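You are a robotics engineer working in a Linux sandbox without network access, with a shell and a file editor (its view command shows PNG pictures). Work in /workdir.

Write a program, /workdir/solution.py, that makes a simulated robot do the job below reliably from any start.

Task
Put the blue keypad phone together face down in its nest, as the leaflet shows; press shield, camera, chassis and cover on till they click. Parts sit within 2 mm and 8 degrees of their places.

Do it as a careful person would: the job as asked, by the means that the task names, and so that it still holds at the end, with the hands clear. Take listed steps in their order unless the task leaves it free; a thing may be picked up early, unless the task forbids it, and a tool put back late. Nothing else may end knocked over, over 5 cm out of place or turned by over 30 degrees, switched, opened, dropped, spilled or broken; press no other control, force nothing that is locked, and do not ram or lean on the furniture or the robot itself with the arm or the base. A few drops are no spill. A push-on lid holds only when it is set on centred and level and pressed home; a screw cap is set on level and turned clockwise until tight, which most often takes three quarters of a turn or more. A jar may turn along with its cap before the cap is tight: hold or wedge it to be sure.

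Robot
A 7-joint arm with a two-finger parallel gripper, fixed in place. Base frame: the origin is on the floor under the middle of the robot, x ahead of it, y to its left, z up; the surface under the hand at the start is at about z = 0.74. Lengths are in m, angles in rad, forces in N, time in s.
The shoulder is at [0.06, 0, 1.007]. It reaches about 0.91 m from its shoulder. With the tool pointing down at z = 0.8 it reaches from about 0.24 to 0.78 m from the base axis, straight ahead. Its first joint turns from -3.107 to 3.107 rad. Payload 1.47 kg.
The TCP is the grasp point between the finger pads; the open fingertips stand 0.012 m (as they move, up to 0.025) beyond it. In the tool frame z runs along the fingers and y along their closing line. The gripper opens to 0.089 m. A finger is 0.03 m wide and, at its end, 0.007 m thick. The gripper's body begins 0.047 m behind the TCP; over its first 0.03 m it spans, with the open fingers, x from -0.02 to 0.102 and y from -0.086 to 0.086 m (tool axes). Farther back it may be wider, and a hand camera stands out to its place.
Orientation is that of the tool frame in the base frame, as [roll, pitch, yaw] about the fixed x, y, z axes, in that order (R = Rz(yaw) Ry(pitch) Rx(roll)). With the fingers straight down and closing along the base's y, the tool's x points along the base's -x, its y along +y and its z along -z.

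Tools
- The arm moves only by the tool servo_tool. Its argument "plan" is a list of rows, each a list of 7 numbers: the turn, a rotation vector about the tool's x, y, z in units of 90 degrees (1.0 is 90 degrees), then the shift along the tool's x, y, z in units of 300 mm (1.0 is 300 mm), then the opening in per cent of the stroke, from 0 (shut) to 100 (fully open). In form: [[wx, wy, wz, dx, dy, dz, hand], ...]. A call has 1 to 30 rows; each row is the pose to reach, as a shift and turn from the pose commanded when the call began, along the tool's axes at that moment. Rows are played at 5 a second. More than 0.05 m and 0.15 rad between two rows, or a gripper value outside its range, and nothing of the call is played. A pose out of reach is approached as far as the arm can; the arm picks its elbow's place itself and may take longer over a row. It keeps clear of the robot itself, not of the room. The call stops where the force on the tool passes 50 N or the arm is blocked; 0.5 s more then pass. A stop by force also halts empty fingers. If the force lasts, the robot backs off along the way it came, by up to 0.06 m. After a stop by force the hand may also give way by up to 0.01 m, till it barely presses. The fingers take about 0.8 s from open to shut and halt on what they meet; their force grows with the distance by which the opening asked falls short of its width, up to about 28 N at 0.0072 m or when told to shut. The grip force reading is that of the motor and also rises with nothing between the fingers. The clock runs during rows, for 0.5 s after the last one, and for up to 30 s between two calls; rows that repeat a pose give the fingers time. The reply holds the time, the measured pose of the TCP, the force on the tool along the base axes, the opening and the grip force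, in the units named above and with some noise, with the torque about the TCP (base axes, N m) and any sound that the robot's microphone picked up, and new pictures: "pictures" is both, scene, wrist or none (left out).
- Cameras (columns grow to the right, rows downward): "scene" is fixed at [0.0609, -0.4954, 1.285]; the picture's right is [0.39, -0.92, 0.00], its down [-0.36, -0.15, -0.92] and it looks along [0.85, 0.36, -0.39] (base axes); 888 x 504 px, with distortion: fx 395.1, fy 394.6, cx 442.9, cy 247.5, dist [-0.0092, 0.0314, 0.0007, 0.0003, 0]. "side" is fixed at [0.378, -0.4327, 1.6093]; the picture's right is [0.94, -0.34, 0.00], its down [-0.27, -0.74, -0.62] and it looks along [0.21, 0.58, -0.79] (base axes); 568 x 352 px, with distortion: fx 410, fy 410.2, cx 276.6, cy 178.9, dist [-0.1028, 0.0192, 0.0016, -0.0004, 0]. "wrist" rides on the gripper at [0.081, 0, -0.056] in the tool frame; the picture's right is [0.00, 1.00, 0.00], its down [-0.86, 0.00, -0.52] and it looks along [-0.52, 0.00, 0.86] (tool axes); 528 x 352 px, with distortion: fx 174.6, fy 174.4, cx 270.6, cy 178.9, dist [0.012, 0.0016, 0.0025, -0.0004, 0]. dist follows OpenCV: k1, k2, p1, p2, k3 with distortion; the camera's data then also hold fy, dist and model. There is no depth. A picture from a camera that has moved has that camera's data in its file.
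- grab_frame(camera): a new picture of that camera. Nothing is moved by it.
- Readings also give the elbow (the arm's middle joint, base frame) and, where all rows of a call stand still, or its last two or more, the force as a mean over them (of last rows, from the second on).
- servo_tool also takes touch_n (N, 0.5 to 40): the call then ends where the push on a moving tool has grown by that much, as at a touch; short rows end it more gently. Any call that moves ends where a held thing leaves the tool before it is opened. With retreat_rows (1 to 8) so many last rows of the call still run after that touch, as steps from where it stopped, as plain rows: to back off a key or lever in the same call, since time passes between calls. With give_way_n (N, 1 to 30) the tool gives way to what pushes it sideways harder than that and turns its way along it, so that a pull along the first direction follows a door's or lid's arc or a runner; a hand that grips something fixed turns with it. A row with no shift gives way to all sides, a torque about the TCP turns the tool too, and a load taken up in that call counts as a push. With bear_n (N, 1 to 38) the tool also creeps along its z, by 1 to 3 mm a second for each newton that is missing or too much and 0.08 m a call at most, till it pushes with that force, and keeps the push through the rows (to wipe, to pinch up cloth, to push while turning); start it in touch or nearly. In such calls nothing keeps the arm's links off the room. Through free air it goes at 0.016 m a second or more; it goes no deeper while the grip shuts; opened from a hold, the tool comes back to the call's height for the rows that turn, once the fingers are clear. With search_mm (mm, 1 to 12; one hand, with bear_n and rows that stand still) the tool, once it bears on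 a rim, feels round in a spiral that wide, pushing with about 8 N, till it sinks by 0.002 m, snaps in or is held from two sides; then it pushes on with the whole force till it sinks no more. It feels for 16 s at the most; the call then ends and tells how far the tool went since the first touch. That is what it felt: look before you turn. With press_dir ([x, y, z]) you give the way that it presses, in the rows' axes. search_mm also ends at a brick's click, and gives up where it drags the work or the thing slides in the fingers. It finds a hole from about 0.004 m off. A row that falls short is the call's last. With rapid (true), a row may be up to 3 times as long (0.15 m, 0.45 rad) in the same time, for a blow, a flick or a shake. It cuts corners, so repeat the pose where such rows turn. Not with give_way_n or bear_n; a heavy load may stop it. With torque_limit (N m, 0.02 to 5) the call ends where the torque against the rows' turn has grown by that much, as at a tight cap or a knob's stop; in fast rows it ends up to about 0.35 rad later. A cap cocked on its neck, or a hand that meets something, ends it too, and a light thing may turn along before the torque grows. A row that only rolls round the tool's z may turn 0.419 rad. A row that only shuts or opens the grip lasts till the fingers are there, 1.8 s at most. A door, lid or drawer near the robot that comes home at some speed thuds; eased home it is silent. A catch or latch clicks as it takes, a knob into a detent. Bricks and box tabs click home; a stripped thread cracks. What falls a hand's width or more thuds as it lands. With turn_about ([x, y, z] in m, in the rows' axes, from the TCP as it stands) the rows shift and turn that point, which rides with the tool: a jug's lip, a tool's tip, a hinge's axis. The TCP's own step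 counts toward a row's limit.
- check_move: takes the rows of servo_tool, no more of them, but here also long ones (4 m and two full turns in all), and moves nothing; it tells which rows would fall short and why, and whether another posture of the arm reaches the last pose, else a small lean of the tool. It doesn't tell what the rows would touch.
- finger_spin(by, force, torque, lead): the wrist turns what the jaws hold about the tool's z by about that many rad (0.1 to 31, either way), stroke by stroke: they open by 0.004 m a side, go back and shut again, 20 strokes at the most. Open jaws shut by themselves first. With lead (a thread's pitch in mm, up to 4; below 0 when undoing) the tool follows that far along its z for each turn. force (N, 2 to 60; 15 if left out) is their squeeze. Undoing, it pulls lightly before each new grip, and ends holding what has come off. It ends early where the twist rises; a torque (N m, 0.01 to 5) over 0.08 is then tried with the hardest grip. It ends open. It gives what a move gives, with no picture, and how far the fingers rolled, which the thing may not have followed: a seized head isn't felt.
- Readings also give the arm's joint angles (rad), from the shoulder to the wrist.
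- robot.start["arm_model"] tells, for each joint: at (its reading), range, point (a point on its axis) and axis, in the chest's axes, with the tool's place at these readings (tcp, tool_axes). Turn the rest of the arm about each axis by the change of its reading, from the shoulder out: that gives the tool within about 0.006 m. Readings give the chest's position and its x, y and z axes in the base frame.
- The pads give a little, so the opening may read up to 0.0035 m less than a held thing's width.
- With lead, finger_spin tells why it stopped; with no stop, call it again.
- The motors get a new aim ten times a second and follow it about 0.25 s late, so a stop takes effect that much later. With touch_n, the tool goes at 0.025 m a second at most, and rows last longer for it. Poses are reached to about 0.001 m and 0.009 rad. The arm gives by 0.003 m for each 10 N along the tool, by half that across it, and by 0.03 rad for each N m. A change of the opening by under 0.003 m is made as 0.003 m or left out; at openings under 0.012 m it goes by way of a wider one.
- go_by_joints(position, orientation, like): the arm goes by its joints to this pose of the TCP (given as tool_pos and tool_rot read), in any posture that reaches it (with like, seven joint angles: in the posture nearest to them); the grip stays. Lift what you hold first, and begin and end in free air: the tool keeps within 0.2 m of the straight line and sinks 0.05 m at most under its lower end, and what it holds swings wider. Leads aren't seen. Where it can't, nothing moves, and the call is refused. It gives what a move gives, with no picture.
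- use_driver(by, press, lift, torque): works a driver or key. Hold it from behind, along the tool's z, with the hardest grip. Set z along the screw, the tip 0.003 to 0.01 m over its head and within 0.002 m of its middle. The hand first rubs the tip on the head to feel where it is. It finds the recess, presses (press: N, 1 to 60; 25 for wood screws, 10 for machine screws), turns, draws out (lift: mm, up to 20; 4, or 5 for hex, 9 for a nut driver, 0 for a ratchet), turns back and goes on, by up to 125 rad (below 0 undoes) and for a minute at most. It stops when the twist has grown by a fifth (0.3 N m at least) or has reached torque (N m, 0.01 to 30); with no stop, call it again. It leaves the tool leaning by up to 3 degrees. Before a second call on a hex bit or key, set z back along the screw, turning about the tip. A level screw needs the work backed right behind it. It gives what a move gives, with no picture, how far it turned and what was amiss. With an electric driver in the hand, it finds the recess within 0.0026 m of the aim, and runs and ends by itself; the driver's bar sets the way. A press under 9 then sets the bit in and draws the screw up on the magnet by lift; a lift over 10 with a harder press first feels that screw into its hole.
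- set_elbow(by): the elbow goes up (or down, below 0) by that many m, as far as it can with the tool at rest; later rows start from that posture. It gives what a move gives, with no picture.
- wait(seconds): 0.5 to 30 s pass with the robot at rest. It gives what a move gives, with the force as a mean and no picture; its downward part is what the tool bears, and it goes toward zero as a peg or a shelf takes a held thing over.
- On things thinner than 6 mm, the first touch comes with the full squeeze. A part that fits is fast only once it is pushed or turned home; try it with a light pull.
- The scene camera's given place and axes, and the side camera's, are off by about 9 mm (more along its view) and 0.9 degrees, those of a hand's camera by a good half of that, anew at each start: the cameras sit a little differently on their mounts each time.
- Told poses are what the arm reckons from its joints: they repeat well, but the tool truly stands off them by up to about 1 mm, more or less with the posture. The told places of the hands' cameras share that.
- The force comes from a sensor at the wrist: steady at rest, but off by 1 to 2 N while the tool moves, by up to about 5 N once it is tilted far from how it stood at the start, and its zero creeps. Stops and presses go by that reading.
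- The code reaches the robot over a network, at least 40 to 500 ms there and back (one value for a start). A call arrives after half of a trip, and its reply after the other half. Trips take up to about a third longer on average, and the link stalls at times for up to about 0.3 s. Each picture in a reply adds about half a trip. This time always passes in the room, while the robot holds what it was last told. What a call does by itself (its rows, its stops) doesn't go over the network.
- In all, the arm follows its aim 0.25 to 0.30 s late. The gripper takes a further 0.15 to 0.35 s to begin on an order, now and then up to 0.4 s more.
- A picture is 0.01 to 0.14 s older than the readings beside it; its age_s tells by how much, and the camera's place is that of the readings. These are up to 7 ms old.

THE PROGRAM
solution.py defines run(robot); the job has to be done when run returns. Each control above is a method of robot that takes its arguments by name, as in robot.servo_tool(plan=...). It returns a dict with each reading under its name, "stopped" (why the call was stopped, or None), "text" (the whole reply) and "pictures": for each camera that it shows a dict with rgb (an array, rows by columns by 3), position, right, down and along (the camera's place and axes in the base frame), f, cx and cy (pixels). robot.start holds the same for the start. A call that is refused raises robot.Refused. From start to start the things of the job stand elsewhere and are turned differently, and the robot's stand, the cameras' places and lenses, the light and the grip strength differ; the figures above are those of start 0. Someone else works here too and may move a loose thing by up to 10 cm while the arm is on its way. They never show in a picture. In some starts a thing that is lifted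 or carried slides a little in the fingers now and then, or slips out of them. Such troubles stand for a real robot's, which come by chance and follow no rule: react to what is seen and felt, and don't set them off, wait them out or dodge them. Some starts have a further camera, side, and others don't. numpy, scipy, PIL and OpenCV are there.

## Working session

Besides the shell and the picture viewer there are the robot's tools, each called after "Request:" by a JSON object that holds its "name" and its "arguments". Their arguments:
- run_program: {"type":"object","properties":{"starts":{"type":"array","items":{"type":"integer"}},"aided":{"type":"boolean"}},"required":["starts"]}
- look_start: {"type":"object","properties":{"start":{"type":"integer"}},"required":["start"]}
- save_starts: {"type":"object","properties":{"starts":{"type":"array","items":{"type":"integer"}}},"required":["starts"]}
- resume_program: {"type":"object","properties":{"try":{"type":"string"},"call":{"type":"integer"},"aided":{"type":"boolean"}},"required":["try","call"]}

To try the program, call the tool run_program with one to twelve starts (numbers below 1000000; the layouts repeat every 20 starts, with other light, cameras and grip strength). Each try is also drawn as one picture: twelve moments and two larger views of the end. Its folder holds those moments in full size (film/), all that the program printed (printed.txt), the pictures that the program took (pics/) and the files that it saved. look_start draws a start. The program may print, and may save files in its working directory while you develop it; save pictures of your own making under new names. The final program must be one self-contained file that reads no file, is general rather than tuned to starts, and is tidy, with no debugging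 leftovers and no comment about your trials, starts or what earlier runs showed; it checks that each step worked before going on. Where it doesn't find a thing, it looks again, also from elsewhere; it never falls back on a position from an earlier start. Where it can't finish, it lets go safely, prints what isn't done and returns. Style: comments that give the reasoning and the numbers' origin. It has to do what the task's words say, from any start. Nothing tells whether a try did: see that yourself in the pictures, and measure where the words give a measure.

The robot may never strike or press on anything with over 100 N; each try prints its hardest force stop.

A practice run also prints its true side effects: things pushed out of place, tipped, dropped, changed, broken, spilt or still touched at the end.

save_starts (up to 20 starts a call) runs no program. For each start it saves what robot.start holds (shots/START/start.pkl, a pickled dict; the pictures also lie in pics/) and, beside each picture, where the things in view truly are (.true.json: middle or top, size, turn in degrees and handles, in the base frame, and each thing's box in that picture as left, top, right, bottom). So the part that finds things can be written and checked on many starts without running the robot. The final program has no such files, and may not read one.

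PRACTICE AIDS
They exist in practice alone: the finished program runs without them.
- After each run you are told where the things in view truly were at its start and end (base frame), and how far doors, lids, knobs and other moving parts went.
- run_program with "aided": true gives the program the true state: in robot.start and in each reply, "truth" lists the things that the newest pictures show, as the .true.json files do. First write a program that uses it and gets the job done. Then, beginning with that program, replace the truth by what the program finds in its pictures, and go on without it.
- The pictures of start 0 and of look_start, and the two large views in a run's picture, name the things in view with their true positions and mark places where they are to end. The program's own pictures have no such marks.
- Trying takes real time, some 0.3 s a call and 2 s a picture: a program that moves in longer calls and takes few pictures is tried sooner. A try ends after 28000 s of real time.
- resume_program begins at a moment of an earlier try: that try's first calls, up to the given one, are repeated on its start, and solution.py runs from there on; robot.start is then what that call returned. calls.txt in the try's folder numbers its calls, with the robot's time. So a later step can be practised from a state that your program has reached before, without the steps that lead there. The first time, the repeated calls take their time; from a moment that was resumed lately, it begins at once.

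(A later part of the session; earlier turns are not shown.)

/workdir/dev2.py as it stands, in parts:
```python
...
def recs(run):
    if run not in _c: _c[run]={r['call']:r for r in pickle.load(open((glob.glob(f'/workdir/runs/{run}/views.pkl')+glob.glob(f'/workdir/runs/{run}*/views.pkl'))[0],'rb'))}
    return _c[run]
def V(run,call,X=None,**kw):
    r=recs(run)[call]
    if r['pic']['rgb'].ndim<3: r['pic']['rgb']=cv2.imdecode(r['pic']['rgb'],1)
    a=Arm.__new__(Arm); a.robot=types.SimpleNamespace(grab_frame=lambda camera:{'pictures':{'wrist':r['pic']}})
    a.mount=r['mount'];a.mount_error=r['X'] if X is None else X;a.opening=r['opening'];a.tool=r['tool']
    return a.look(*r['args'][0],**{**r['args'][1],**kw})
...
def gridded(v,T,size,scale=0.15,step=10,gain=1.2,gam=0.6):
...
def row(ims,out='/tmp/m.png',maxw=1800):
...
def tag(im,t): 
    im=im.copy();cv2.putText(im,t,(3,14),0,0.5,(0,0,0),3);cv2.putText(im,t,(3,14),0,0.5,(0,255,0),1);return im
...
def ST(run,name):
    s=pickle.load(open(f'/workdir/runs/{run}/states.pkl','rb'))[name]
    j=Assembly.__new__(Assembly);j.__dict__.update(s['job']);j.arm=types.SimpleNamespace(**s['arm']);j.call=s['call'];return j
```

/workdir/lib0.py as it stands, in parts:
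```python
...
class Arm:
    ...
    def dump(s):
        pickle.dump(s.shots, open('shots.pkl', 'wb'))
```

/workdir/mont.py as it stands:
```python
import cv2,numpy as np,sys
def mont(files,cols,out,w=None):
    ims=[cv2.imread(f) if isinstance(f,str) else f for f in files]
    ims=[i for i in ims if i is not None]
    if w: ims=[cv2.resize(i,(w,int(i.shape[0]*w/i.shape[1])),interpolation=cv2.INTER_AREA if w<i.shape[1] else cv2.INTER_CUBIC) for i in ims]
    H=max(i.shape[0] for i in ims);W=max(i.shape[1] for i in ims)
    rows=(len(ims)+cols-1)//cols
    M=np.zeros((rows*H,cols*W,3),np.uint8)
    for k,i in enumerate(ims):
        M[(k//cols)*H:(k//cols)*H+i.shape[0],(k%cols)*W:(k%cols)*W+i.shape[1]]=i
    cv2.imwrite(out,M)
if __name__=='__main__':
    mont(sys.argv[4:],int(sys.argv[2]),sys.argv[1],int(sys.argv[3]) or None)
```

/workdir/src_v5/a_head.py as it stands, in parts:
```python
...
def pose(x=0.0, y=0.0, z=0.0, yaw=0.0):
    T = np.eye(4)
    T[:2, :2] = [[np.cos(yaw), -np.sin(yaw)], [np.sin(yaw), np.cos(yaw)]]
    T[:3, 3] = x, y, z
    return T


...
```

View /tmp/m.png

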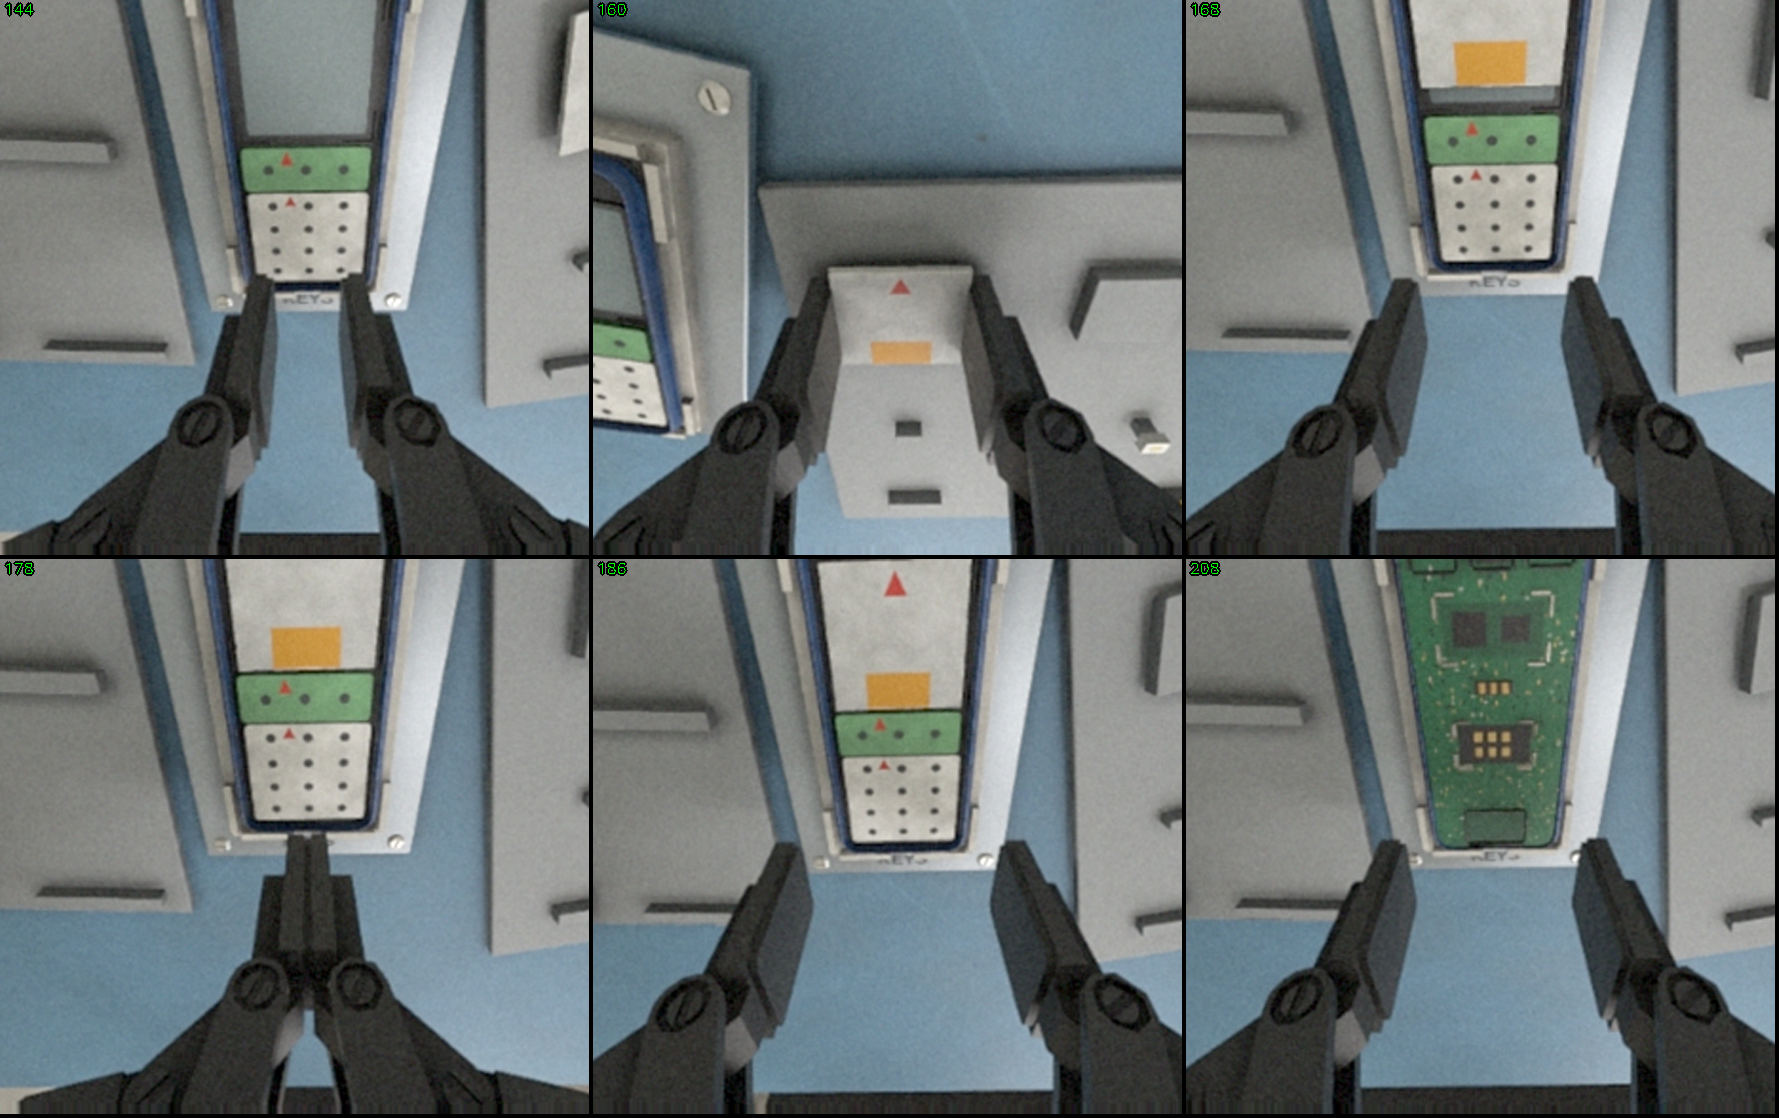

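```bash
cd /workdir && python - <<'E'
from dev2 import *
r='021_start78'
ims=[]
s=ST(r,'board'); T=s.placed['shell']@pose(0,42,4)
for c in (144,152,168,178,186,208):
    v=V(r,c)
    ims.append(tag(gridded(v,T,(62,50),0.11,0),str(c)))
row(ims)
E
```

```text
(no output)
```

View /tmp/m.png

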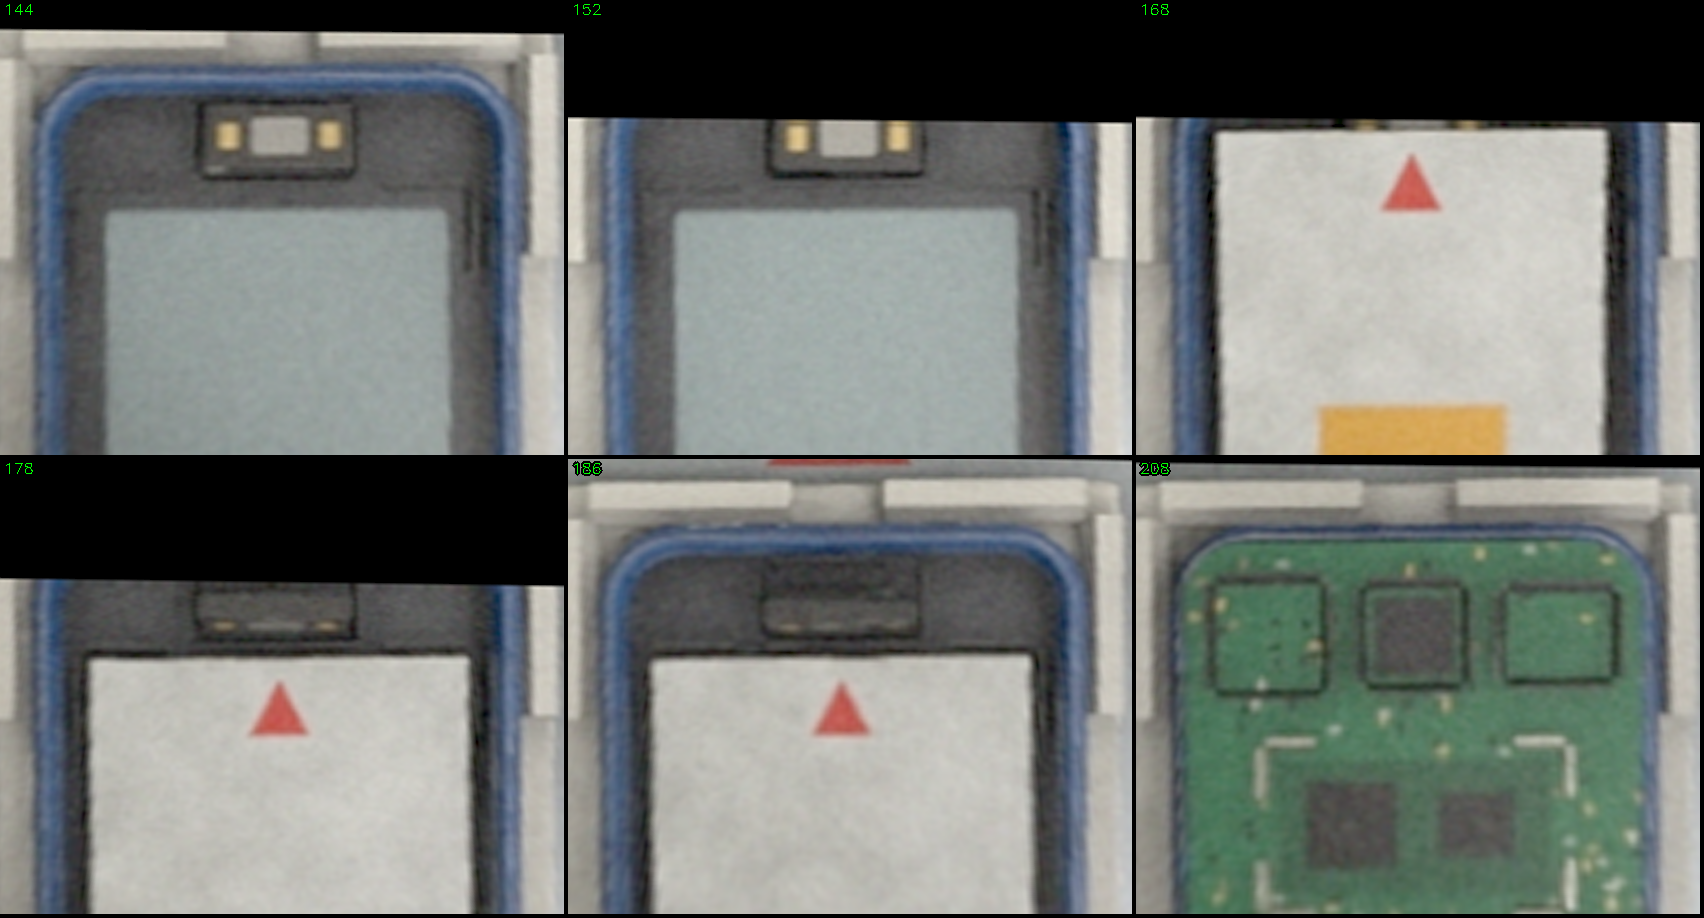

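```bash
cd /workdir && awk '/INSTALL SIM/,/INSTALL cover/' runs/021_start71/log.txt | grep -vE ' grip |carrier|located|in grip' | cut -c1-130 | head -60; echo; awk '/INSTALL cover/,/END/' runs/021_start64/log.txt | grep -vE 'carrier|spot' | cut -c1-130 | head -40
```

```text
#336 #### INSTALL SIM t=704 cpu=55 ['joint angles: [0.511, 0.99, -0.932, 1.445, 0.834, 1.129, 1.004]'] [ 0.  0.  0.  0. -0. -0.]
#338   whole 0.68 0.36 [ 0.32  0.61 -0.38] in nest [ 0.85 -0.3  -0.54]
#340 == SIM 0.78 [505.36 -313.24 753.61 -86.96°] 
#345   gripped 24.80 17.80 [0.2 0.  0.1] [-0.02  0.43  0.15 -0.21]
#349   hover [-0.17 -0.09  6.86 -0.05] [0.1 0.  0. ]
#349   before release [628.93 -54.07 766.67 -90.29°] 24.80 18.80
#354   score 0.86 [ 0.4  -0.28  0.   -0.   -0.   -0.18]
#354   whole 0.66 0.36 [-0.19  0.15  0.29] in nest [ 0.66 -0.15 -0.25]
#354   RESULT 0.86 [ 0.38 -0.38 -0.27] 0.44 
#359   PAT 0.21 0.25 [-0.1  0.2  2.3]
#360 #### INSTALL speaker t=756 cpu=57 ['joint angles: [0.696, 0.848, -0.974, 1.752, 0.829, 1.009, 0.972]'] [0. 0. 0. 0. 0. 0.]
#362   whole 0.68 0.35 [-0.31  0.04 -0.05] in nest [ 0.36 -0.11 -0.3 ]
#364 == speaker 0.86 [500.98 -241.20 753.61 -86.75°] 
#370   gripped 22.00 17.40 [ 0.2 -0.3 -0.1] [-0.15  0.22  0.18 -0.24]
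#384   hover [ 0.29  0.11  6.12 -0.07] [ 0.1 -0.2 -0.2]
#384   before release [592.23 -53.57 765.94 -90.29°] 22.00 18.00
#389   score 0.90 [ 0.05  0.09  0.    0.   -0.   -0.81]
#389   whole 0.69 0.35 [ 0.17 -0.12 -0.05] in nest [ 0.53 -0.23 -0.35]
#389   RESULT 0.90 [-0.09  0.13 -0.67] 0.26 
#394   PAT -0.07 0.25 [ 0.3 -0.1  2.2]
#395 #### INSTALL chassis t=825 cpu=59 ['joint angles: [0.789, 0.754, -1.014, 1.922, 0.806, 0.939, 0.96]'] [-0.  0.  0. -0.  0. -0
#397   whole 0.71 1.00 [ 0.15 -0.34 -0.21] in nest [ 0.67 -0.57 -0.57]
#399 == chassis 0.78 [513.36 171.98 753.60 -94.07°] 
#405   gripped 53.90 17.80 [ 0.3 -0.4  0.1] [-0.35 -0.24  0.48  0.05]
#411   hover [ 0.17 -0.06  3.4  -0.04] [0.7 0.3 0. ]
#411   before release [637.96 -54.77 761.61 -90.80°] 53.90 18.10
#416   score 0.57 [-0.35  1.08 -0.   -0.   -0.    0.62]
#416   RESULT 0.57 [-0.35  1.08  0.62] 1.37 
#422   PAT 1.55 0.25 [0.3 0.  2.4]
#423   press 8 -0.20 [-1.9  0.7  7.6]
#424   press 13 -0.40 [-3.6  0.8 14.2]
#425   press 18 -0.50 [-4.5  1.6 18.5]
#426   press 23 -0.90 [-5.2  2.4 22.7]
#427    TEXT ['heard: snap']
#427   press 28 -1.70 [-5.5  2.  27. ]
#427   CLICK True
#428 #### INSTALL battery t=891 cpu=62 ['joint angles: [0.656, 0.866, -0.934, 1.709, 0.817, 0.998, 0.988]'] [ 0.  0.  0.  0.  0. -
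#430   whole 0.47 0.52 [-0.5  -0.43 -0.04] in nest [ 0.17 -0.99 -0.61]
#432 == battery 0.76 [640.34 82.66 753.61 -94.23°] 
#437   gripped 34.10 18.60 [ 0.2 -0.1  0.3] [-0.15  0.1  -0.07  0.04]
#441    TEXT ['heard: pop']
#442    TEXT ['heard: snap']
#446   hover [ 0.06  0.    7.74 -0.09] [ 0.3 -0.1  0.1]
#446   before release [629.36 -53.87 770.85 -90.40°] 34.10 18.30
#448    TEXT ['heard: pop']
#451   score 0.80 [ 0.23 -0.63  0.   -0.    0.    0.41]
#451   whole 0.76 0.52 [0.1  0.08 0.03] in nest [ 0.27 -0.91 -0.58]
#451   RESULT 0.80 [ 0.14 -0.68  0.39] 0.80 
#456   PAT 1.44 0.25 [0.3 0.  2.5]
#456   !! rub [1.66 0.33 0.  ] -0.39
#460   score 0.82 [ 0.22  0.06  0.   -0.   -0.    0.23]
#460   whole 0.77 0.52 [-0.    0.62 -0.21] in nest [ 0.27 -0.29 -0.79]
#460   RESULT 0.82 [ 0.23 -0.54  0.43] 0.67 
#465   PAT 1.14 0.25 [ 0.2 -0.2  2.1]
#465   !! rub [1.47 0.6  0.  ] -0.43
#469   score 0.83 [ 0.29  0.2   0.   -0.   -0.    0.66]
#469   whole 0.78 0.53 [0.06 0.71 0.16] in nest [ 0.34  0.42 -0.63]
#469   RESULT 0.83 [ 0.24 -0.51  0.52] 0.67 
#475   PAT 1.21 0.25 [0.1 0.1 2.5]
#475   !! rub [1.42 0.65 0.  ] -0.52

#446 #### INSTALL cover t=871 cpu=61 ['joint angles: [1.091, 0.812, -0.127, 1.351, 0.11, 0.984, 1.723]'] [0. 0. 0. 0. 0. 0.]
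#446 grip cover 0.75 0 0.00
#448   whole 0.73 0.77 [-0.02 -0.46 -0.03] in nest [ 0.14 -1.36 -0.76]
#448 grip cover 0.75 0 0.00
#450 == cover 0.61 [269.99 745.34 752.86 47.76°] 
#450 grip cover 0.75 0 0.00
#452   located 0.66 0.67 [-0.1   0.22 -0.31  0.   -0.   -0.05] 
#458   gripped 54.00 18.20 [-0.2 -0.1  0.2] [ 0.2   0.9  -0.28  0.01]
#459   in grip  [270.75 746.18 752.86 47.80°]
#462   hover [ 0.03 -0.02  5.76 -0.32] [ 0.   0.3 -0.4]
#462   before release [418.62 555.29 768.60 -45.26°] 54.00 18.70
#467   score 0.49 [-1.68  0.15  0.    0.    0.   -2.32]
#467   RESULT 0.49 [-1.68  0.15 -2.32] 4.13 
#472   PAT 1.29 0.12 [-0.4  0.   1.9]
#472   !! rub [ 1.73 -2.06  0.  ] 2.32
#476   score 0.65 [-2.7   0.97  0.    0.    0.   -3.98]
#476   RESULT 0.65 [-2.7   0.97 -3.98] 6.93 
#481   PAT 1.36 0.12 [-0.2  0.1  1.9]
#481   !! rub [ 1.65 -3.5   0.  ] 3.98
#485   score 0.61 [-2.65  0.61  0.    0.    0.   -4.06]
#485   RESULT 0.61 [-2.65  0.61 -4.06] 6.97 
#490   PAT 1.28 0.12 [0.  0.3 1.8]
#490   !! rub [ 1.97 -3.15  0.  ] 4.06
#494   score 0.62 [-2.36  0.55  0.    0.    0.   -2.81]
#494   RESULT 0.62 [-2.36  0.55 -2.81] 5.33 
#499   PAT 1.38 0.12 [0.1 1.1 1.4]
#499   !! rub [ 1.81 -2.91  0.  ] 2.81
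#501   !! Hitch the cover does not go home 
#503 grip cover 0 0 0.00
#503 grip cover 0 0 0.00
#505 == cover 0.46 [417.93 555.85 762.86 -46.21°] 
#507   stray cover 0.41 [-0.4   0.55  6.  ] [418.53 556.55 759.86 -46.56°] 
#507 grip cover 0 0 0.00
#509 == cover 0.41 [418.48 555.69 759.86 -46.32°] 
#525 grip cover 0 0 0.00
#527 == cover 0.44 [418.04 555.90 762.86 -46.35°] 
#543 grip cover 0 0 0.00
#545 == cover 0.45 [418.08 555.73 762.86 -46.24°] 
#545   stray cover 0.55 [-3.65  0.6   6.  ] [416.26 558.88 759.86 -44.89°] 
#545 grip cover 0 0 0.00
```

```bash
cd /workdir && python - <<'E'
from dev2 import *
r='021_start64'
ims=[]
s=ST(r,'cover'); T=s.placed['chassis']@pose(0,0,5.4+6+1.1)
for c in (448,467,476,485,494,505):
    v=V(r,c)
    ims.append(tag(gridded(v,T,(80,150),0.28,0),str(c)))
r='021_start71'
s=ST(r,'battery'); T=s.placed['chassis']@pose(0,0,6)
for c in (397,416,430,451,460,469):
    v=V(r,c)
    ims.append(tag(gridded(v,T,(80,150),0.28,0),str(c)))
row(ims,maxw=1760)
E
```

```text
(no output)
```

View /tmp/m.png

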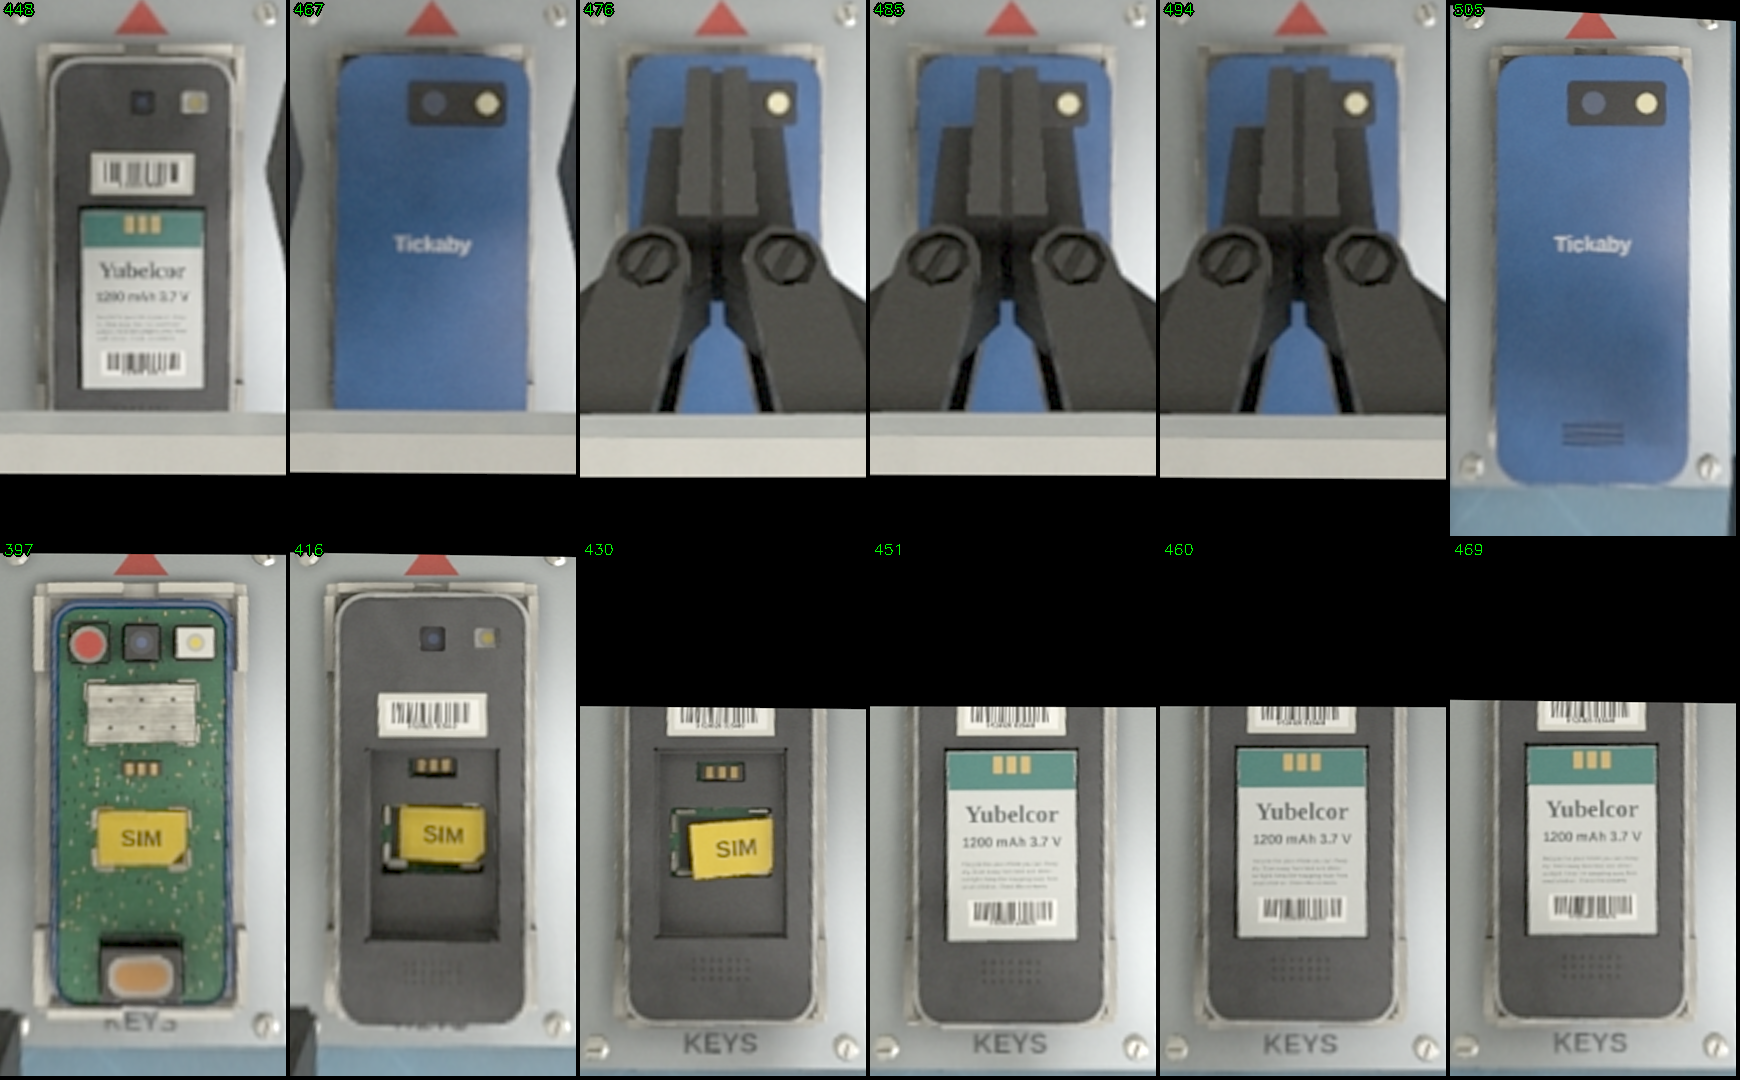

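```bash
cd /workdir && sed -n '404,418p' runs/021_start71/calls.txt | cut -c1-220; grep -c pop runs/0*/log.txt | grep -v ':0'; awk '/INSTALL cover/,/END/' runs/021_start63/log.txt | grep -vE 'carrier|spot' | cut -c1-150 | head -40
```

```text
404 843.4 s servo_tool
405 845.6 s servo_tool
406 845.9 s grab_frame
407 848.2 s servo_tool
408 853.2 s servo_tool
409 855.0 s servo_tool
410 856.9 s servo_tool
411 858.7 s servo_tool
412 860.5 s servo_tool
413 862.5 s servo_tool
414 864.5 s servo_tool
415 866.5 s servo_tool
416 866.7 s grab_frame
417 872.2 s servo_tool
418 874.1 s servo_tool
runs/021_start71/log.txt:2
#488 #### INSTALL cover t=994 cpu=61 ['joint angles: [0.73, 0.677, -0.661, 1.754, 0.524, 0.89, 1.407]'] [ 0.  0.  0. -0.  0. -0.]
#488 grip cover 0.35 0 0.00
#490   whole 0.73 1.00 [ 0.04 -0.07 -0.12] in nest [-0.47 -1.28 -0.59]
#490 grip cover 0.35 0 0.00
#492 == cover 0.74 [715.33 357.94 752.80 0.02°] 
#492 grip cover 0.35 0 0.00
#494   located 0.66 0.67 [ 0.09 -0.09 -0.88  0.    0.    0.01] 
#500   gripped 54.10 18.50 [-0.2  0.  -0.4] [ 0.39  0.31 -0.3  -0.37]
#501   in grip  [715.22 357.94 752.80 -0.40°]
#503 STOP stopped in row 14: the held thing left the tool; the commanded pose is now the measured one
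#503   !! Hitch stopped in row 14: the held thing left the tool; the commanded pose is now the measured one 
#505 grip cover 0 0 0.00
#507   whole 0.64 1.00 [-0.22 -0.15  0.07] in nest [-0.69 -1.42 -0.52]
#507 grip cover 0 0 0.00
#509 == cover 0 [671.04 212.69 752.80 -49.73°] 
#511   stray cover 0.74 [-166.08   46.39   -1.  ] [685.22 262.95 752.80 -32.63°] 
#511 grip cover 0 0 0.00
#513 == cover 0.54 [685.12 263.21 752.80 -32.88°] 
#513 grip cover 0 0 0.00
#515   located 0.48 0.50 [ 0.   -0.05 -0.65  0.   -0.   -0.04] 
#522   gripped 54.10 18.10 [-0.9 -0.2  8.1] [1.93 1.35 3.68 0.15]
#523   in grip  [685.57 262.92 752.80 -32.77°]
#546   hover [-0.32  0.15  2.94  0.26] [-11.8   0.7   0.6]
#546   before release [638.26 97.28 765.75 -89.77°] 54.10 15.30
#551   score 0.54 [-0.27  0.67  0.   -0.    0.   -0.41]
#551   RESULT 0.54 [-0.27  0.67 -0.41] 0.87 
#557   PAT 1.18 0.04 [-1.5  2.2  2.3]
#558   press 8 -0.30 [-1.4  1.6  8. ]
#559   press 13 -0.50 [-4.2  1.3 13.3]
#560   press 18 -0.70 [-4.6  0.7 17.4]
#561    TEXT ['heard: snap']
#561   press 23 -1.70 [-7.1  0.7 22.5]
#561   CLICK True
#564 END 
```

```bash
cd /workdir && python - <<'E'
from dev2 import *
r='021_start71'
print(sorted(recs(r))[50:70])
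ims=[]
s=ST(r,'chassis'); T=s.placed['board']@pose(0,-25,2)
for c in (354,362,389,397,416,430):
    v=V(r,c)
    ims.append(tag(gridded(v,T,(66,76),0.12,0),str(c)))
row(ims,maxw=1760)
E
```

```text
[252, 267, 278, 280, 282, 288, 301, 309, 311, 313, 318, 330, 338, 340, 342, 346, 354, 362, 364, 366]
```

View /tmp/m.png

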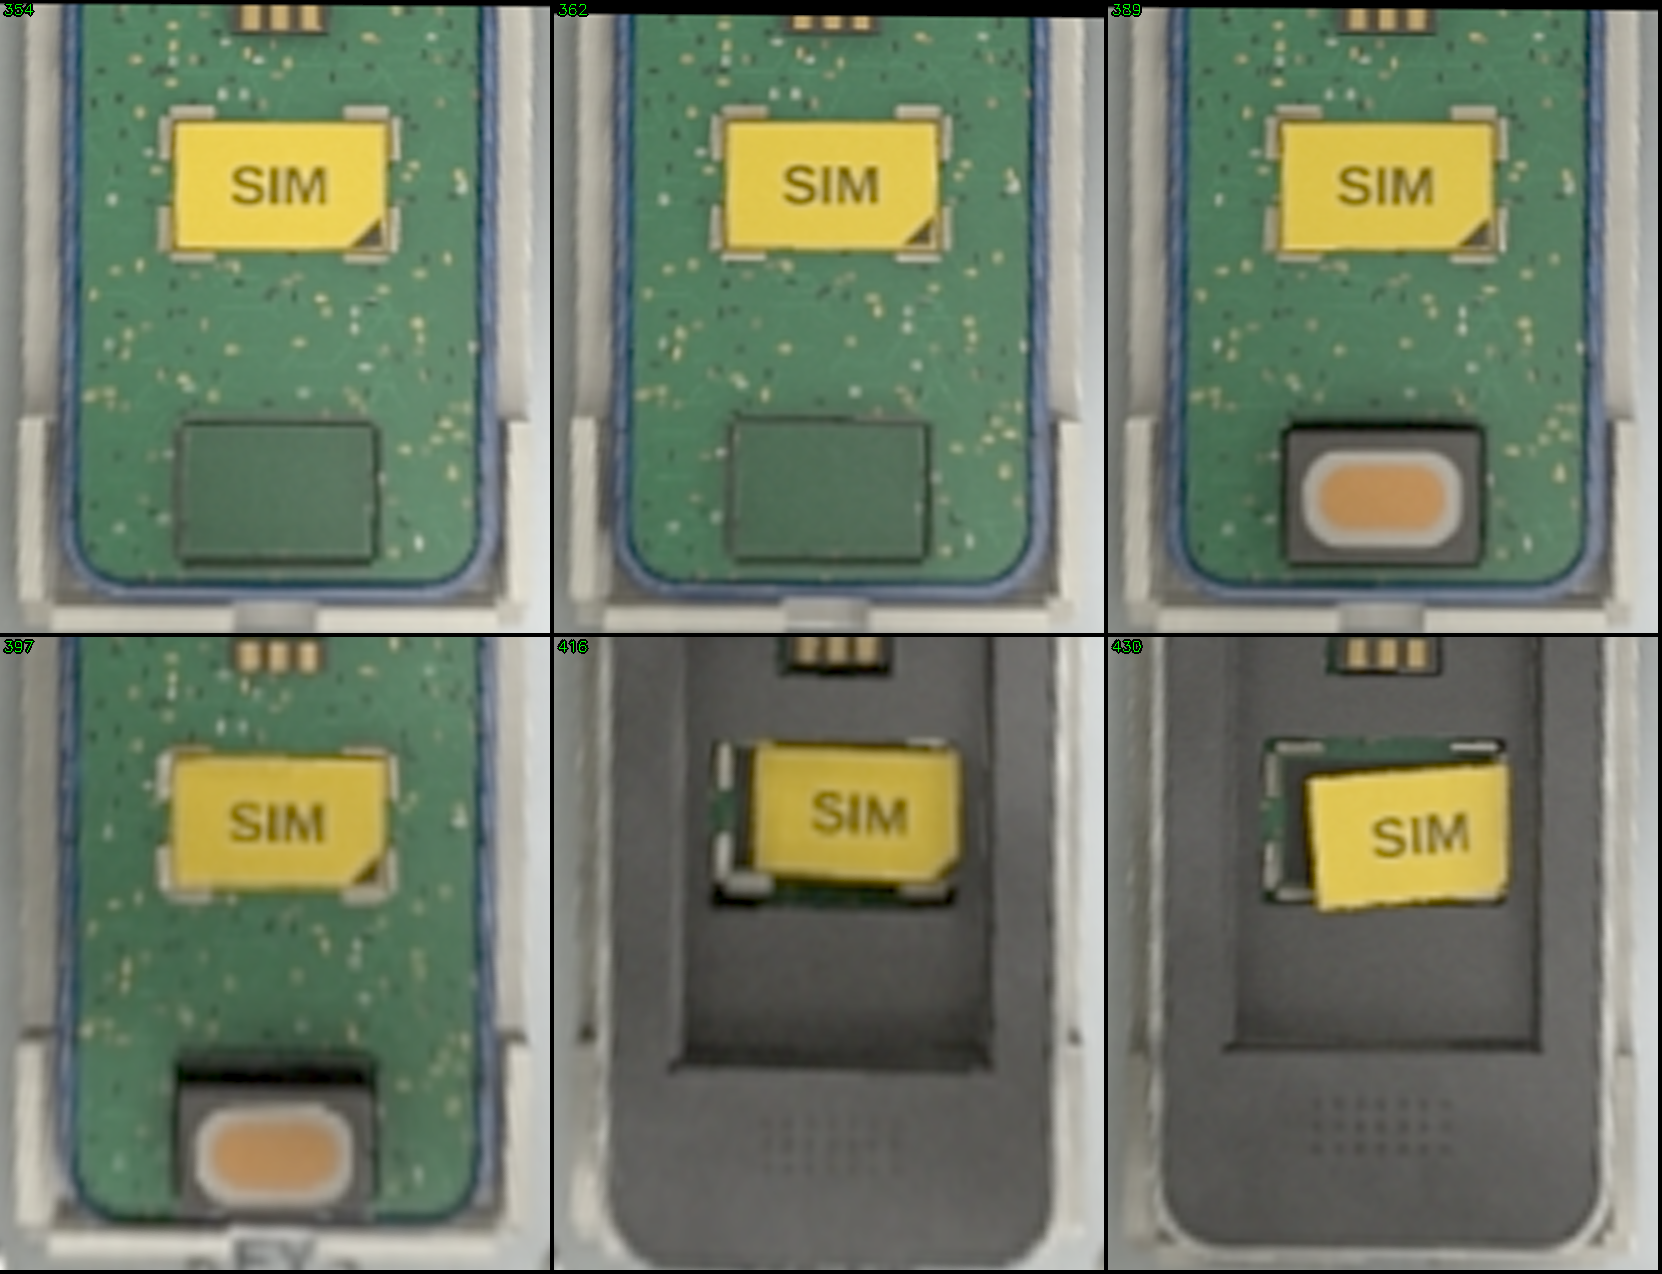

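```bash
cd /workdir && cat > x_peek.py <<'E'
import numpy as np, pickle
from scipy.spatial.transform import Rotation
def run(robot):
    s=robot.start
    print('tool',s['tool_pos'],s['tool_rot'],s['opening'],s['contact_force'])
    r=robot.grab_frame(camera='wrist')
    pickle.dump(dict(start={k:v for k,v in s.items() if k!='pictures'},r=r),open('peek.pkl','wb'))
    for t in r.get('truth') or []:
        if any(k in t['name'] for k in ('screen','chassis','sim','speaker','shell','board','cover','earpiece')): print(t['name'],t['centre'],t.get('yaw'),t.get('tilt'),t.get('foot_top_z'))
E
cp x_peek.py solution.py
```

```text
(no output)
```

Request:
{"name": "resume_program", "arguments": {"try": "021_start78", "call": 163, "aided": true}}

```text
start 78: the program ran to its end; ended at 358 s after 1 calls; force stops 0; side effects: kp screen is still touched; picture: runs/022_start78/film.png
truly, at the start (base frame, m): blue front shell middle [0.586, 0.149, 0.756], turned -93.0 degrees; white number pad middle [0.681, -0.125, 0.755], turned -75.0 degrees; green menu pad middle [0.518, -0.096, 0.755], turned -75.0 degrees; long green board middle [0.595, 0.324, 0.754], turned -93.0 degrees; small screen module middle [0.661, -0.053, 0.754], turned -75.0 degrees; black earpiece middle [0.587, -0.074, 0.754], turned -75.0 degrees; white torch module middle [0.615, -0.177, 0.755], turned -75.0 degrees; coin motor middle [0.628, -0.227, 0.755], turned -75.0 degrees; ringer speaker middle [0.537, -0.168, 0.755], turned -75.0 degrees; yellow sim card middle [0.555, -0.238, 0.753], turned -75.0 degrees; small grey battery middle [0.719, 0.15, 0.756], turned -93.0 degrees; steel board shield middle [0.7, -0.199, 0.755], turned -75.0 degrees; square camera middle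 [0.601, -0.125, 0.755], turned -75.0 degrees; rear chassis middle [0.59, 0.236, 0.757], turned -93.0 degrees; blue battery cover middle [0.725, 0.28, 0.756], turned -3.0 degrees; housing rest middle [0.645, 0.234, 0.746], turned -93.0 degrees
truly, at the end (base frame, m): blue front shell middle [0.639, 0.046, 0.757], turned -90.0 degrees; white number pad middle [0.605, 0.046, 0.756], turned -90.0 degrees; green menu pad middle [0.633, 0.047, 0.756], turned -90.0 degrees; long green board middle [0.595, 0.324, 0.754], turned -93.0 degrees; small screen module middle [0.663, 0.046, 0.766], turned -90.0 degrees; black earpiece middle [0.691, 0.046, 0.757], turned -90.0 degrees; white torch module middle [0.615, -0.177, 0.755], turned -75.0 degrees; coin motor middle [0.628, -0.227, 0.755], turned -75.0 degrees; ringer speaker middle [0.537, -0.168, 0.755], turned -75.0 degrees; yellow sim card middle [0.555, -0.238, 0.753], turned -75.0 degrees; small grey battery middle [0.719, 0.15, 0.756], turned -93.0 degrees; steel board shield middle [0.7, -0.199, 0.755], turned -75.0 degrees; square camera middle [0.601, -0.125, 0.755], turned -75.0 degrees; rear chassis middle [0.59, 0.236, 0.757], turned -93.0 degrees; blue battery cover middle [0.725, 0.28, 0.756], turned -3.0 degrees; housing rest middle [0.645, 0.234, 0.746], turned -93.0 degrees
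tool [0.663, 0.0465, 0.7846] [3.137, -0.004, -0.005] 0.041 [-0.2, -0.4, -0.1]
blue front shell [0.639, 0.046, 0.757] -90.0 0 [0.754, 0.76]
long green board [0.595, 0.324, 0.754] -93.0 0 [0.753, 0.756]
small screen module [0.663, 0.046, 0.766] -90.0 0 [0.765, 0.768]
black earpiece [0.691, 0.046, 0.757] -90.0 0 [0.755, 0.758]
ringer speaker [0.537, -0.168, 0.755] -75.0 0 [0.753, 0.757]
yellow sim card [0.555, -0.238, 0.753] -75.0 0 [0.753, 0.754]
steel board shield [0.7, -0.199, 0.755] -75.0 0 [0.753, 0.756]
rear chassis [0.59, 0.236, 0.757] -93.0 0 [0.753, 0.761]
blue battery cover [0.725, 0.28, 0.756] -3.0 0 [0.753, 0.759]
```

```bash
cd /workdir && cat > x_peek.py <<'E'
import numpy as np, pickle
def run(robot):
    s=robot.start
    print('tool',s['tool_pos'],s['tool_rot'],s['opening'],s['contact_force'])
    def peek(tag):
        r=robot.grab_frame(camera='wrist')
        for t in r.get('truth') or []:
            if any(k in t['name'] for k in ('screen','earpiece')): print(tag,t['name'],t['centre'],t.get('yaw'),t.get('tilt'),t.get('foot_top_z'))
    for w in (41.6,46):
        r=robot.servo_tool(plan=[[0,0,0,0,0,0,100*w/88.8]]*5)
        print(r['tool_pos'],r['opening'],r['grip_force'],r['contact_force'],r['stopped'])
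        peek(w)
E
cp x_peek.py solution.py
```

```text
(no output)
```

Request:
{"name": "resume_program", "arguments": {"try": "021_start78", "call": 163, "aided": true}}

```text
start 78: the program ran to its end; ended at 363 s after 4 calls; force stops 0; side effects: none; picture: runs/023_start78/film.png
truly, at the start (base frame, m): blue front shell middle [0.586, 0.149, 0.756], turned -93.0 degrees; white number pad middle [0.681, -0.125, 0.755], turned -75.0 degrees; green menu pad middle [0.518, -0.096, 0.755], turned -75.0 degrees; long green board middle [0.595, 0.324, 0.754], turned -93.0 degrees; small screen module middle [0.661, -0.053, 0.754], turned -75.0 degrees; black earpiece middle [0.587, -0.074, 0.754], turned -75.0 degrees; white torch module middle [0.615, -0.177, 0.755], turned -75.0 degrees; coin motor middle [0.628, -0.227, 0.755], turned -75.0 degrees; ringer speaker middle [0.537, -0.168, 0.755], turned -75.0 degrees; yellow sim card middle [0.555, -0.238, 0.753], turned -75.0 degrees; small grey battery middle [0.719, 0.15, 0.756], turned -93.0 degrees; steel board shield middle [0.7, -0.199, 0.755], turned -75.0 degrees; square camera middle [0.601, -0.125, 0.755], turned -75.0 degrees; rear chassis middle [0.59, 0.236, 0.757], turned -93.0 degrees; blue battery cover middle [0.725, 0.28, 0.756], turned -3.0 degrees; housing rest middle [0.645, 0.234, 0.746], turned -93.0 degrees
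truly, at the end (base frame, m): blue front shell middle [0.639, 0.047, 0.757], turned -90.0 degrees; white number pad middle [0.605, 0.046, 0.756], turned -90.0 degrees; green menu pad middle [0.633, 0.047, 0.756], turned -90.0 degrees; long green board middle [0.595, 0.324, 0.754], turned -93.0 degrees; small screen module middle [0.67, 0.047, 0.758], turned -90.0 degrees; black earpiece middle [0.691, 0.046, 0.757], turned -90.0 degrees; white torch module middle [0.615, -0.177, 0.755], turned -75.0 degrees; coin motor middle [0.628, -0.227, 0.755], turned -75.0 degrees; ringer speaker middle [0.537, -0.168, 0.755], turned -75.0 degrees; yellow sim card middle [0.555, -0.238, 0.753], turned -75.0 degrees; small grey battery middle [0.719, 0.15, 0.756], turned -93.0 degrees; steel board shield middle [0.7, -0.199, 0.755], turned -75.0 degrees; square camera middle [0.601, -0.125, 0.755], turned -75.0 degrees; rear chassis middle [0.59, 0.236, 0.757], turned -93.0 degrees; blue battery cover middle [0.725, 0.28, 0.756], turned -3.0 degrees; housing rest middle [0.645, 0.234, 0.746], turned -93.0 degrees
tool [0.663, 0.0465, 0.7846] [3.137, -0.004, -0.005] 0.041 [-0.2, -0.4, -0.1]
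[0.663, 0.0465, 0.7848] 0.041 0.1 [-0.1, -0.4, -0.1] None
41.6 small screen module [0.67, 0.047, 0.758] -90.0 4 [0.755, 0.761]
41.6 black earpiece [0.691, 0.046, 0.757] -90.0 0 [0.755, 0.758]
[0.663, 0.0465, 0.7848] 0.046 0.0 [-0.2, -0.4, 0.0] None
46 small screen module [0.67, 0.047, 0.758] -90.0 4 [0.755, 0.761]
46 black earpiece [0.691, 0.046, 0.757] -90.0 0 [0.755, 0.758]
```

```bash
cd /workdir && cat > x_peek.py <<'E'
import numpy as np, pickle
def run(robot):
    s=robot.start
    print('tool',s['tool_pos'],s['tool_rot'],s['opening'],s['contact_force'])
    def peek(tag):
        r=robot.grab_frame(camera='wrist')
        print(tag,' | '.join('%s %s %s t%s %s'%(t['name'].split()[-1],[round(1000*c) for c in t['centre']],t.get('yaw'),t.get('tilt'),[round(1000*c) for c in t.get('foot_top_z')]) for t in r.get('truth') or [] if any(k in t['name'] for k in ('chassis','sim','speaker','shell','green board'))))
    peek('hover')
    for w in (54.6,59):
        r=robot.servo_tool(plan=[[0,0,0,0,0,0,100*w/88.8]]*5)
        print(r['tool_pos'],r['opening'],r['grip_force'],r['contact_force'],r['stopped'])
        peek(w)
E
cp x_peek.py solution.py
```

```text
(no output)
```

Request:
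{"name": "resume_program", "arguments": {"try": "021_start71", "call": 411, "aided": true}}

```text
start 71: the program ran to its end; ended at 864 s after 5 calls; force stops 0; side effects: none; picture: runs/024_start71/film.png
truly, at the start (base frame, m): blue front shell middle [0.507, 0.085, 0.756], turned -94.0 degrees; white number pad middle [0.651, -0.228, 0.755], turned -87.0 degrees; green menu pad middle [0.497, -0.166, 0.755], turned -87.0 degrees; long green board middle [0.52, 0.26, 0.754], turned -94.0 degrees; small screen module middle [0.647, -0.153, 0.754], turned -87.0 degrees; white torch module middle [0.576, -0.265, 0.755], turned -87.0 degrees; ringer speaker middle [0.502, -0.241, 0.755], turned -87.0 degrees; yellow sim card middle [0.506, -0.313, 0.753], turned -87.0 degrees; small grey battery middle [0.641, 0.084, 0.756], turned -94.0 degrees; steel board shield middle [0.656, -0.304, 0.755], turned -87.0 degrees; square camera middle [0.573, -0.212, 0.755], turned -87.0 degrees; rear chassis middle [0.514, 0.173, 0.757], turned -94.0 degrees; blue battery cover middle [0.65, 0.213, 0.756], turned -4.0 degrees; housing rest middle [0.569, 0.169, 0.746], turned -94.0 degrees
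truly, at the end (base frame, m): blue front shell middle [0.639, -0.054, 0.757], turned -90.0 degrees; white number pad middle [0.605, -0.053, 0.756], turned -90.0 degrees; green menu pad middle [0.633, -0.053, 0.756], turned -90.0 degrees; long green board middle [0.639, -0.053, 0.76], turned -90.0 degrees; small screen module middle [0.664, -0.053, 0.757], turned -90.0 degrees; white torch module middle [0.686, -0.068, 0.762], turned -90.0 degrees; ringer speaker middle [0.592, -0.053, 0.762], turned -90.0 degrees; yellow sim card middle [0.629, -0.054, 0.76], turned -90.0 degrees; small grey battery middle [0.641, 0.084, 0.756], turned -94.0 degrees; steel board shield middle [0.666, -0.053, 0.761], turned -89.0 degrees; square camera middle [0.686, -0.053, 0.762], turned -91.0 degrees; rear chassis middle [0.639, -0.054, 0.763], turned -90.0 degrees; blue battery cover middle [0.65, 0.213, 0.756], turned -4.0 degrees; module rest middle [0.58, -0.237, 0.746], turned -87.0 degrees; housing rest middle [0.569, 0.169, 0.746], turned -94.0 degrees; leaflet middle [0.87, -0.12, 0.873], turned -85.0 degrees
tool [0.6375, -0.0551, 0.7803] [3.138, -0.002, -0.014] 0.0539 [0.7, 0.3, 0.0]
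hover shell [639, -54, 757] -90.0 t0 [754, 760] | board [639, -54, 760] -90.0 t0 [758, 761] | speaker [592, -53, 762] -90.0 t0 [759, 764] | card [629, -54, 760] -90.0 t0 [759, 760] | chassis [638, -54, 766] -91.0 t0 [761, 770]
[0.6375, -0.055, 0.7804] 0.0549 0.7 [0.6, 0.9, 0.0] None
54.6 shell [639, -54, 757] -90.0 t0 [754, 760] | board [639, -54, 760] -90.0 t0 [758, 761] | speaker [592, -53, 762] -90.0 t0 [759, 764] | card [629, -54, 760] -90.0 t0 [759, 760] | chassis [639, -54, 763] -90.0 t0 [758, 767]
[0.6375, -0.055, 0.7804] 0.0592 0.1 [0.4, -0.1, 0.0] None
59 shell [639, -54, 757] -90.0 t0 [754, 760] | board [639, -53, 760] -90.0 t0 [758, 761] | speaker [592, -53, 762] -90.0 t0 [759, 764] | card [629, -54, 760] -90.0 t0 [759, 760] | chassis [639, -54, 763] -90.0 t0 [758, 767]
```

Request:
{"name": "resume_program", "arguments": {"try": "021_start71", "call": 412, "aided": true}}

```text
start 71: the program ran to its end; ended at 866 s after 5 calls; force stops 0; side effects: none; picture: runs/025_start71/film.png
truly, at the start (base frame, m): blue front shell middle [0.507, 0.085, 0.756], turned -94.0 degrees; white number pad middle [0.651, -0.228, 0.755], turned -87.0 degrees; green menu pad middle [0.497, -0.166, 0.755], turned -87.0 degrees; long green board middle [0.52, 0.26, 0.754], turned -94.0 degrees; small screen module middle [0.647, -0.153, 0.754], turned -87.0 degrees; white torch module middle [0.576, -0.265, 0.755], turned -87.0 degrees; ringer speaker middle [0.502, -0.241, 0.755], turned -87.0 degrees; yellow sim card middle [0.506, -0.313, 0.753], turned -87.0 degrees; small grey battery middle [0.641, 0.084, 0.756], turned -94.0 degrees; steel board shield middle [0.656, -0.304, 0.755], turned -87.0 degrees; square camera middle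 [0.573, -0.212, 0.755], turned -87.0 degrees; rear chassis middle [0.514, 0.173, 0.757], turned -94.0 degrees; blue battery cover middle [0.65, 0.213, 0.756], turned -4.0 degrees; housing rest middle [0.569, 0.169, 0.746], turned -94.0 degrees
truly, at the end (base frame, m): blue front shell middle [0.639, -0.054, 0.757], turned -90.0 degrees; long green board middle [0.639, -0.054, 0.76], turned -90.0 degrees; white torch module middle [0.687, -0.069, 0.762], turned -90.0 degrees; yellow sim card middle [0.631, -0.057, 0.761], turned -91.0 degrees; small grey battery middle [0.641, 0.084, 0.756], turned -94.0 degrees; square camera middle [0.686, -0.054, 0.762], turned -91.0 degrees; rear chassis middle [0.639, -0.054, 0.763], turned -90.0 degrees; blue battery cover middle [0.65, 0.213, 0.756], turned -4.0 degrees; module rest middle [0.58, -0.237, 0.746], turned -87.0 degrees; housing rest middle [0.569, 0.169, 0.746], turned -94.0 degrees; leaflet middle [0.87, -0.12, 0.873], turned -85.0 degrees
tool [0.6374, -0.0552, 0.7803] [3.138, -0.002, -0.014] 0.0549 [0.4, 0.1, 0.1]
hover shell [639, -54, 757] -90.0 t0 [754, 760] | board [640, -54, 760] -90.0 t0 [758, 761] | card [631, -57, 761] -91.0 t4 [759, 762] | chassis [639, -54, 763] -90.0 t1 [758, 768]
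[0.6374, -0.0552, 0.7804] 0.0549 0.4 [0.5, 0.1, 0.0] None
54.6 shell [639, -54, 757] -90.0 t0 [754, 760] | board [640, -54, 760] -90.0 t0 [758, 761] | card [631, -57, 761] -91.0 t4 [759, 762] | chassis [639, -54, 763] -91.0 t1 [758, 768]
[0.6374, -0.0552, 0.7804] 0.0589 0.1 [0.5, -0.2, 0.2] None
59 shell [639, -54, 757] -90.0 t0 [754, 760] | board [639, -54, 760] -90.0 t0 [758, 761] | card [631, -57, 761] -91.0 t4 [759, 762] | chassis [639, -54, 763] -90.0 t0 [758, 767]
```

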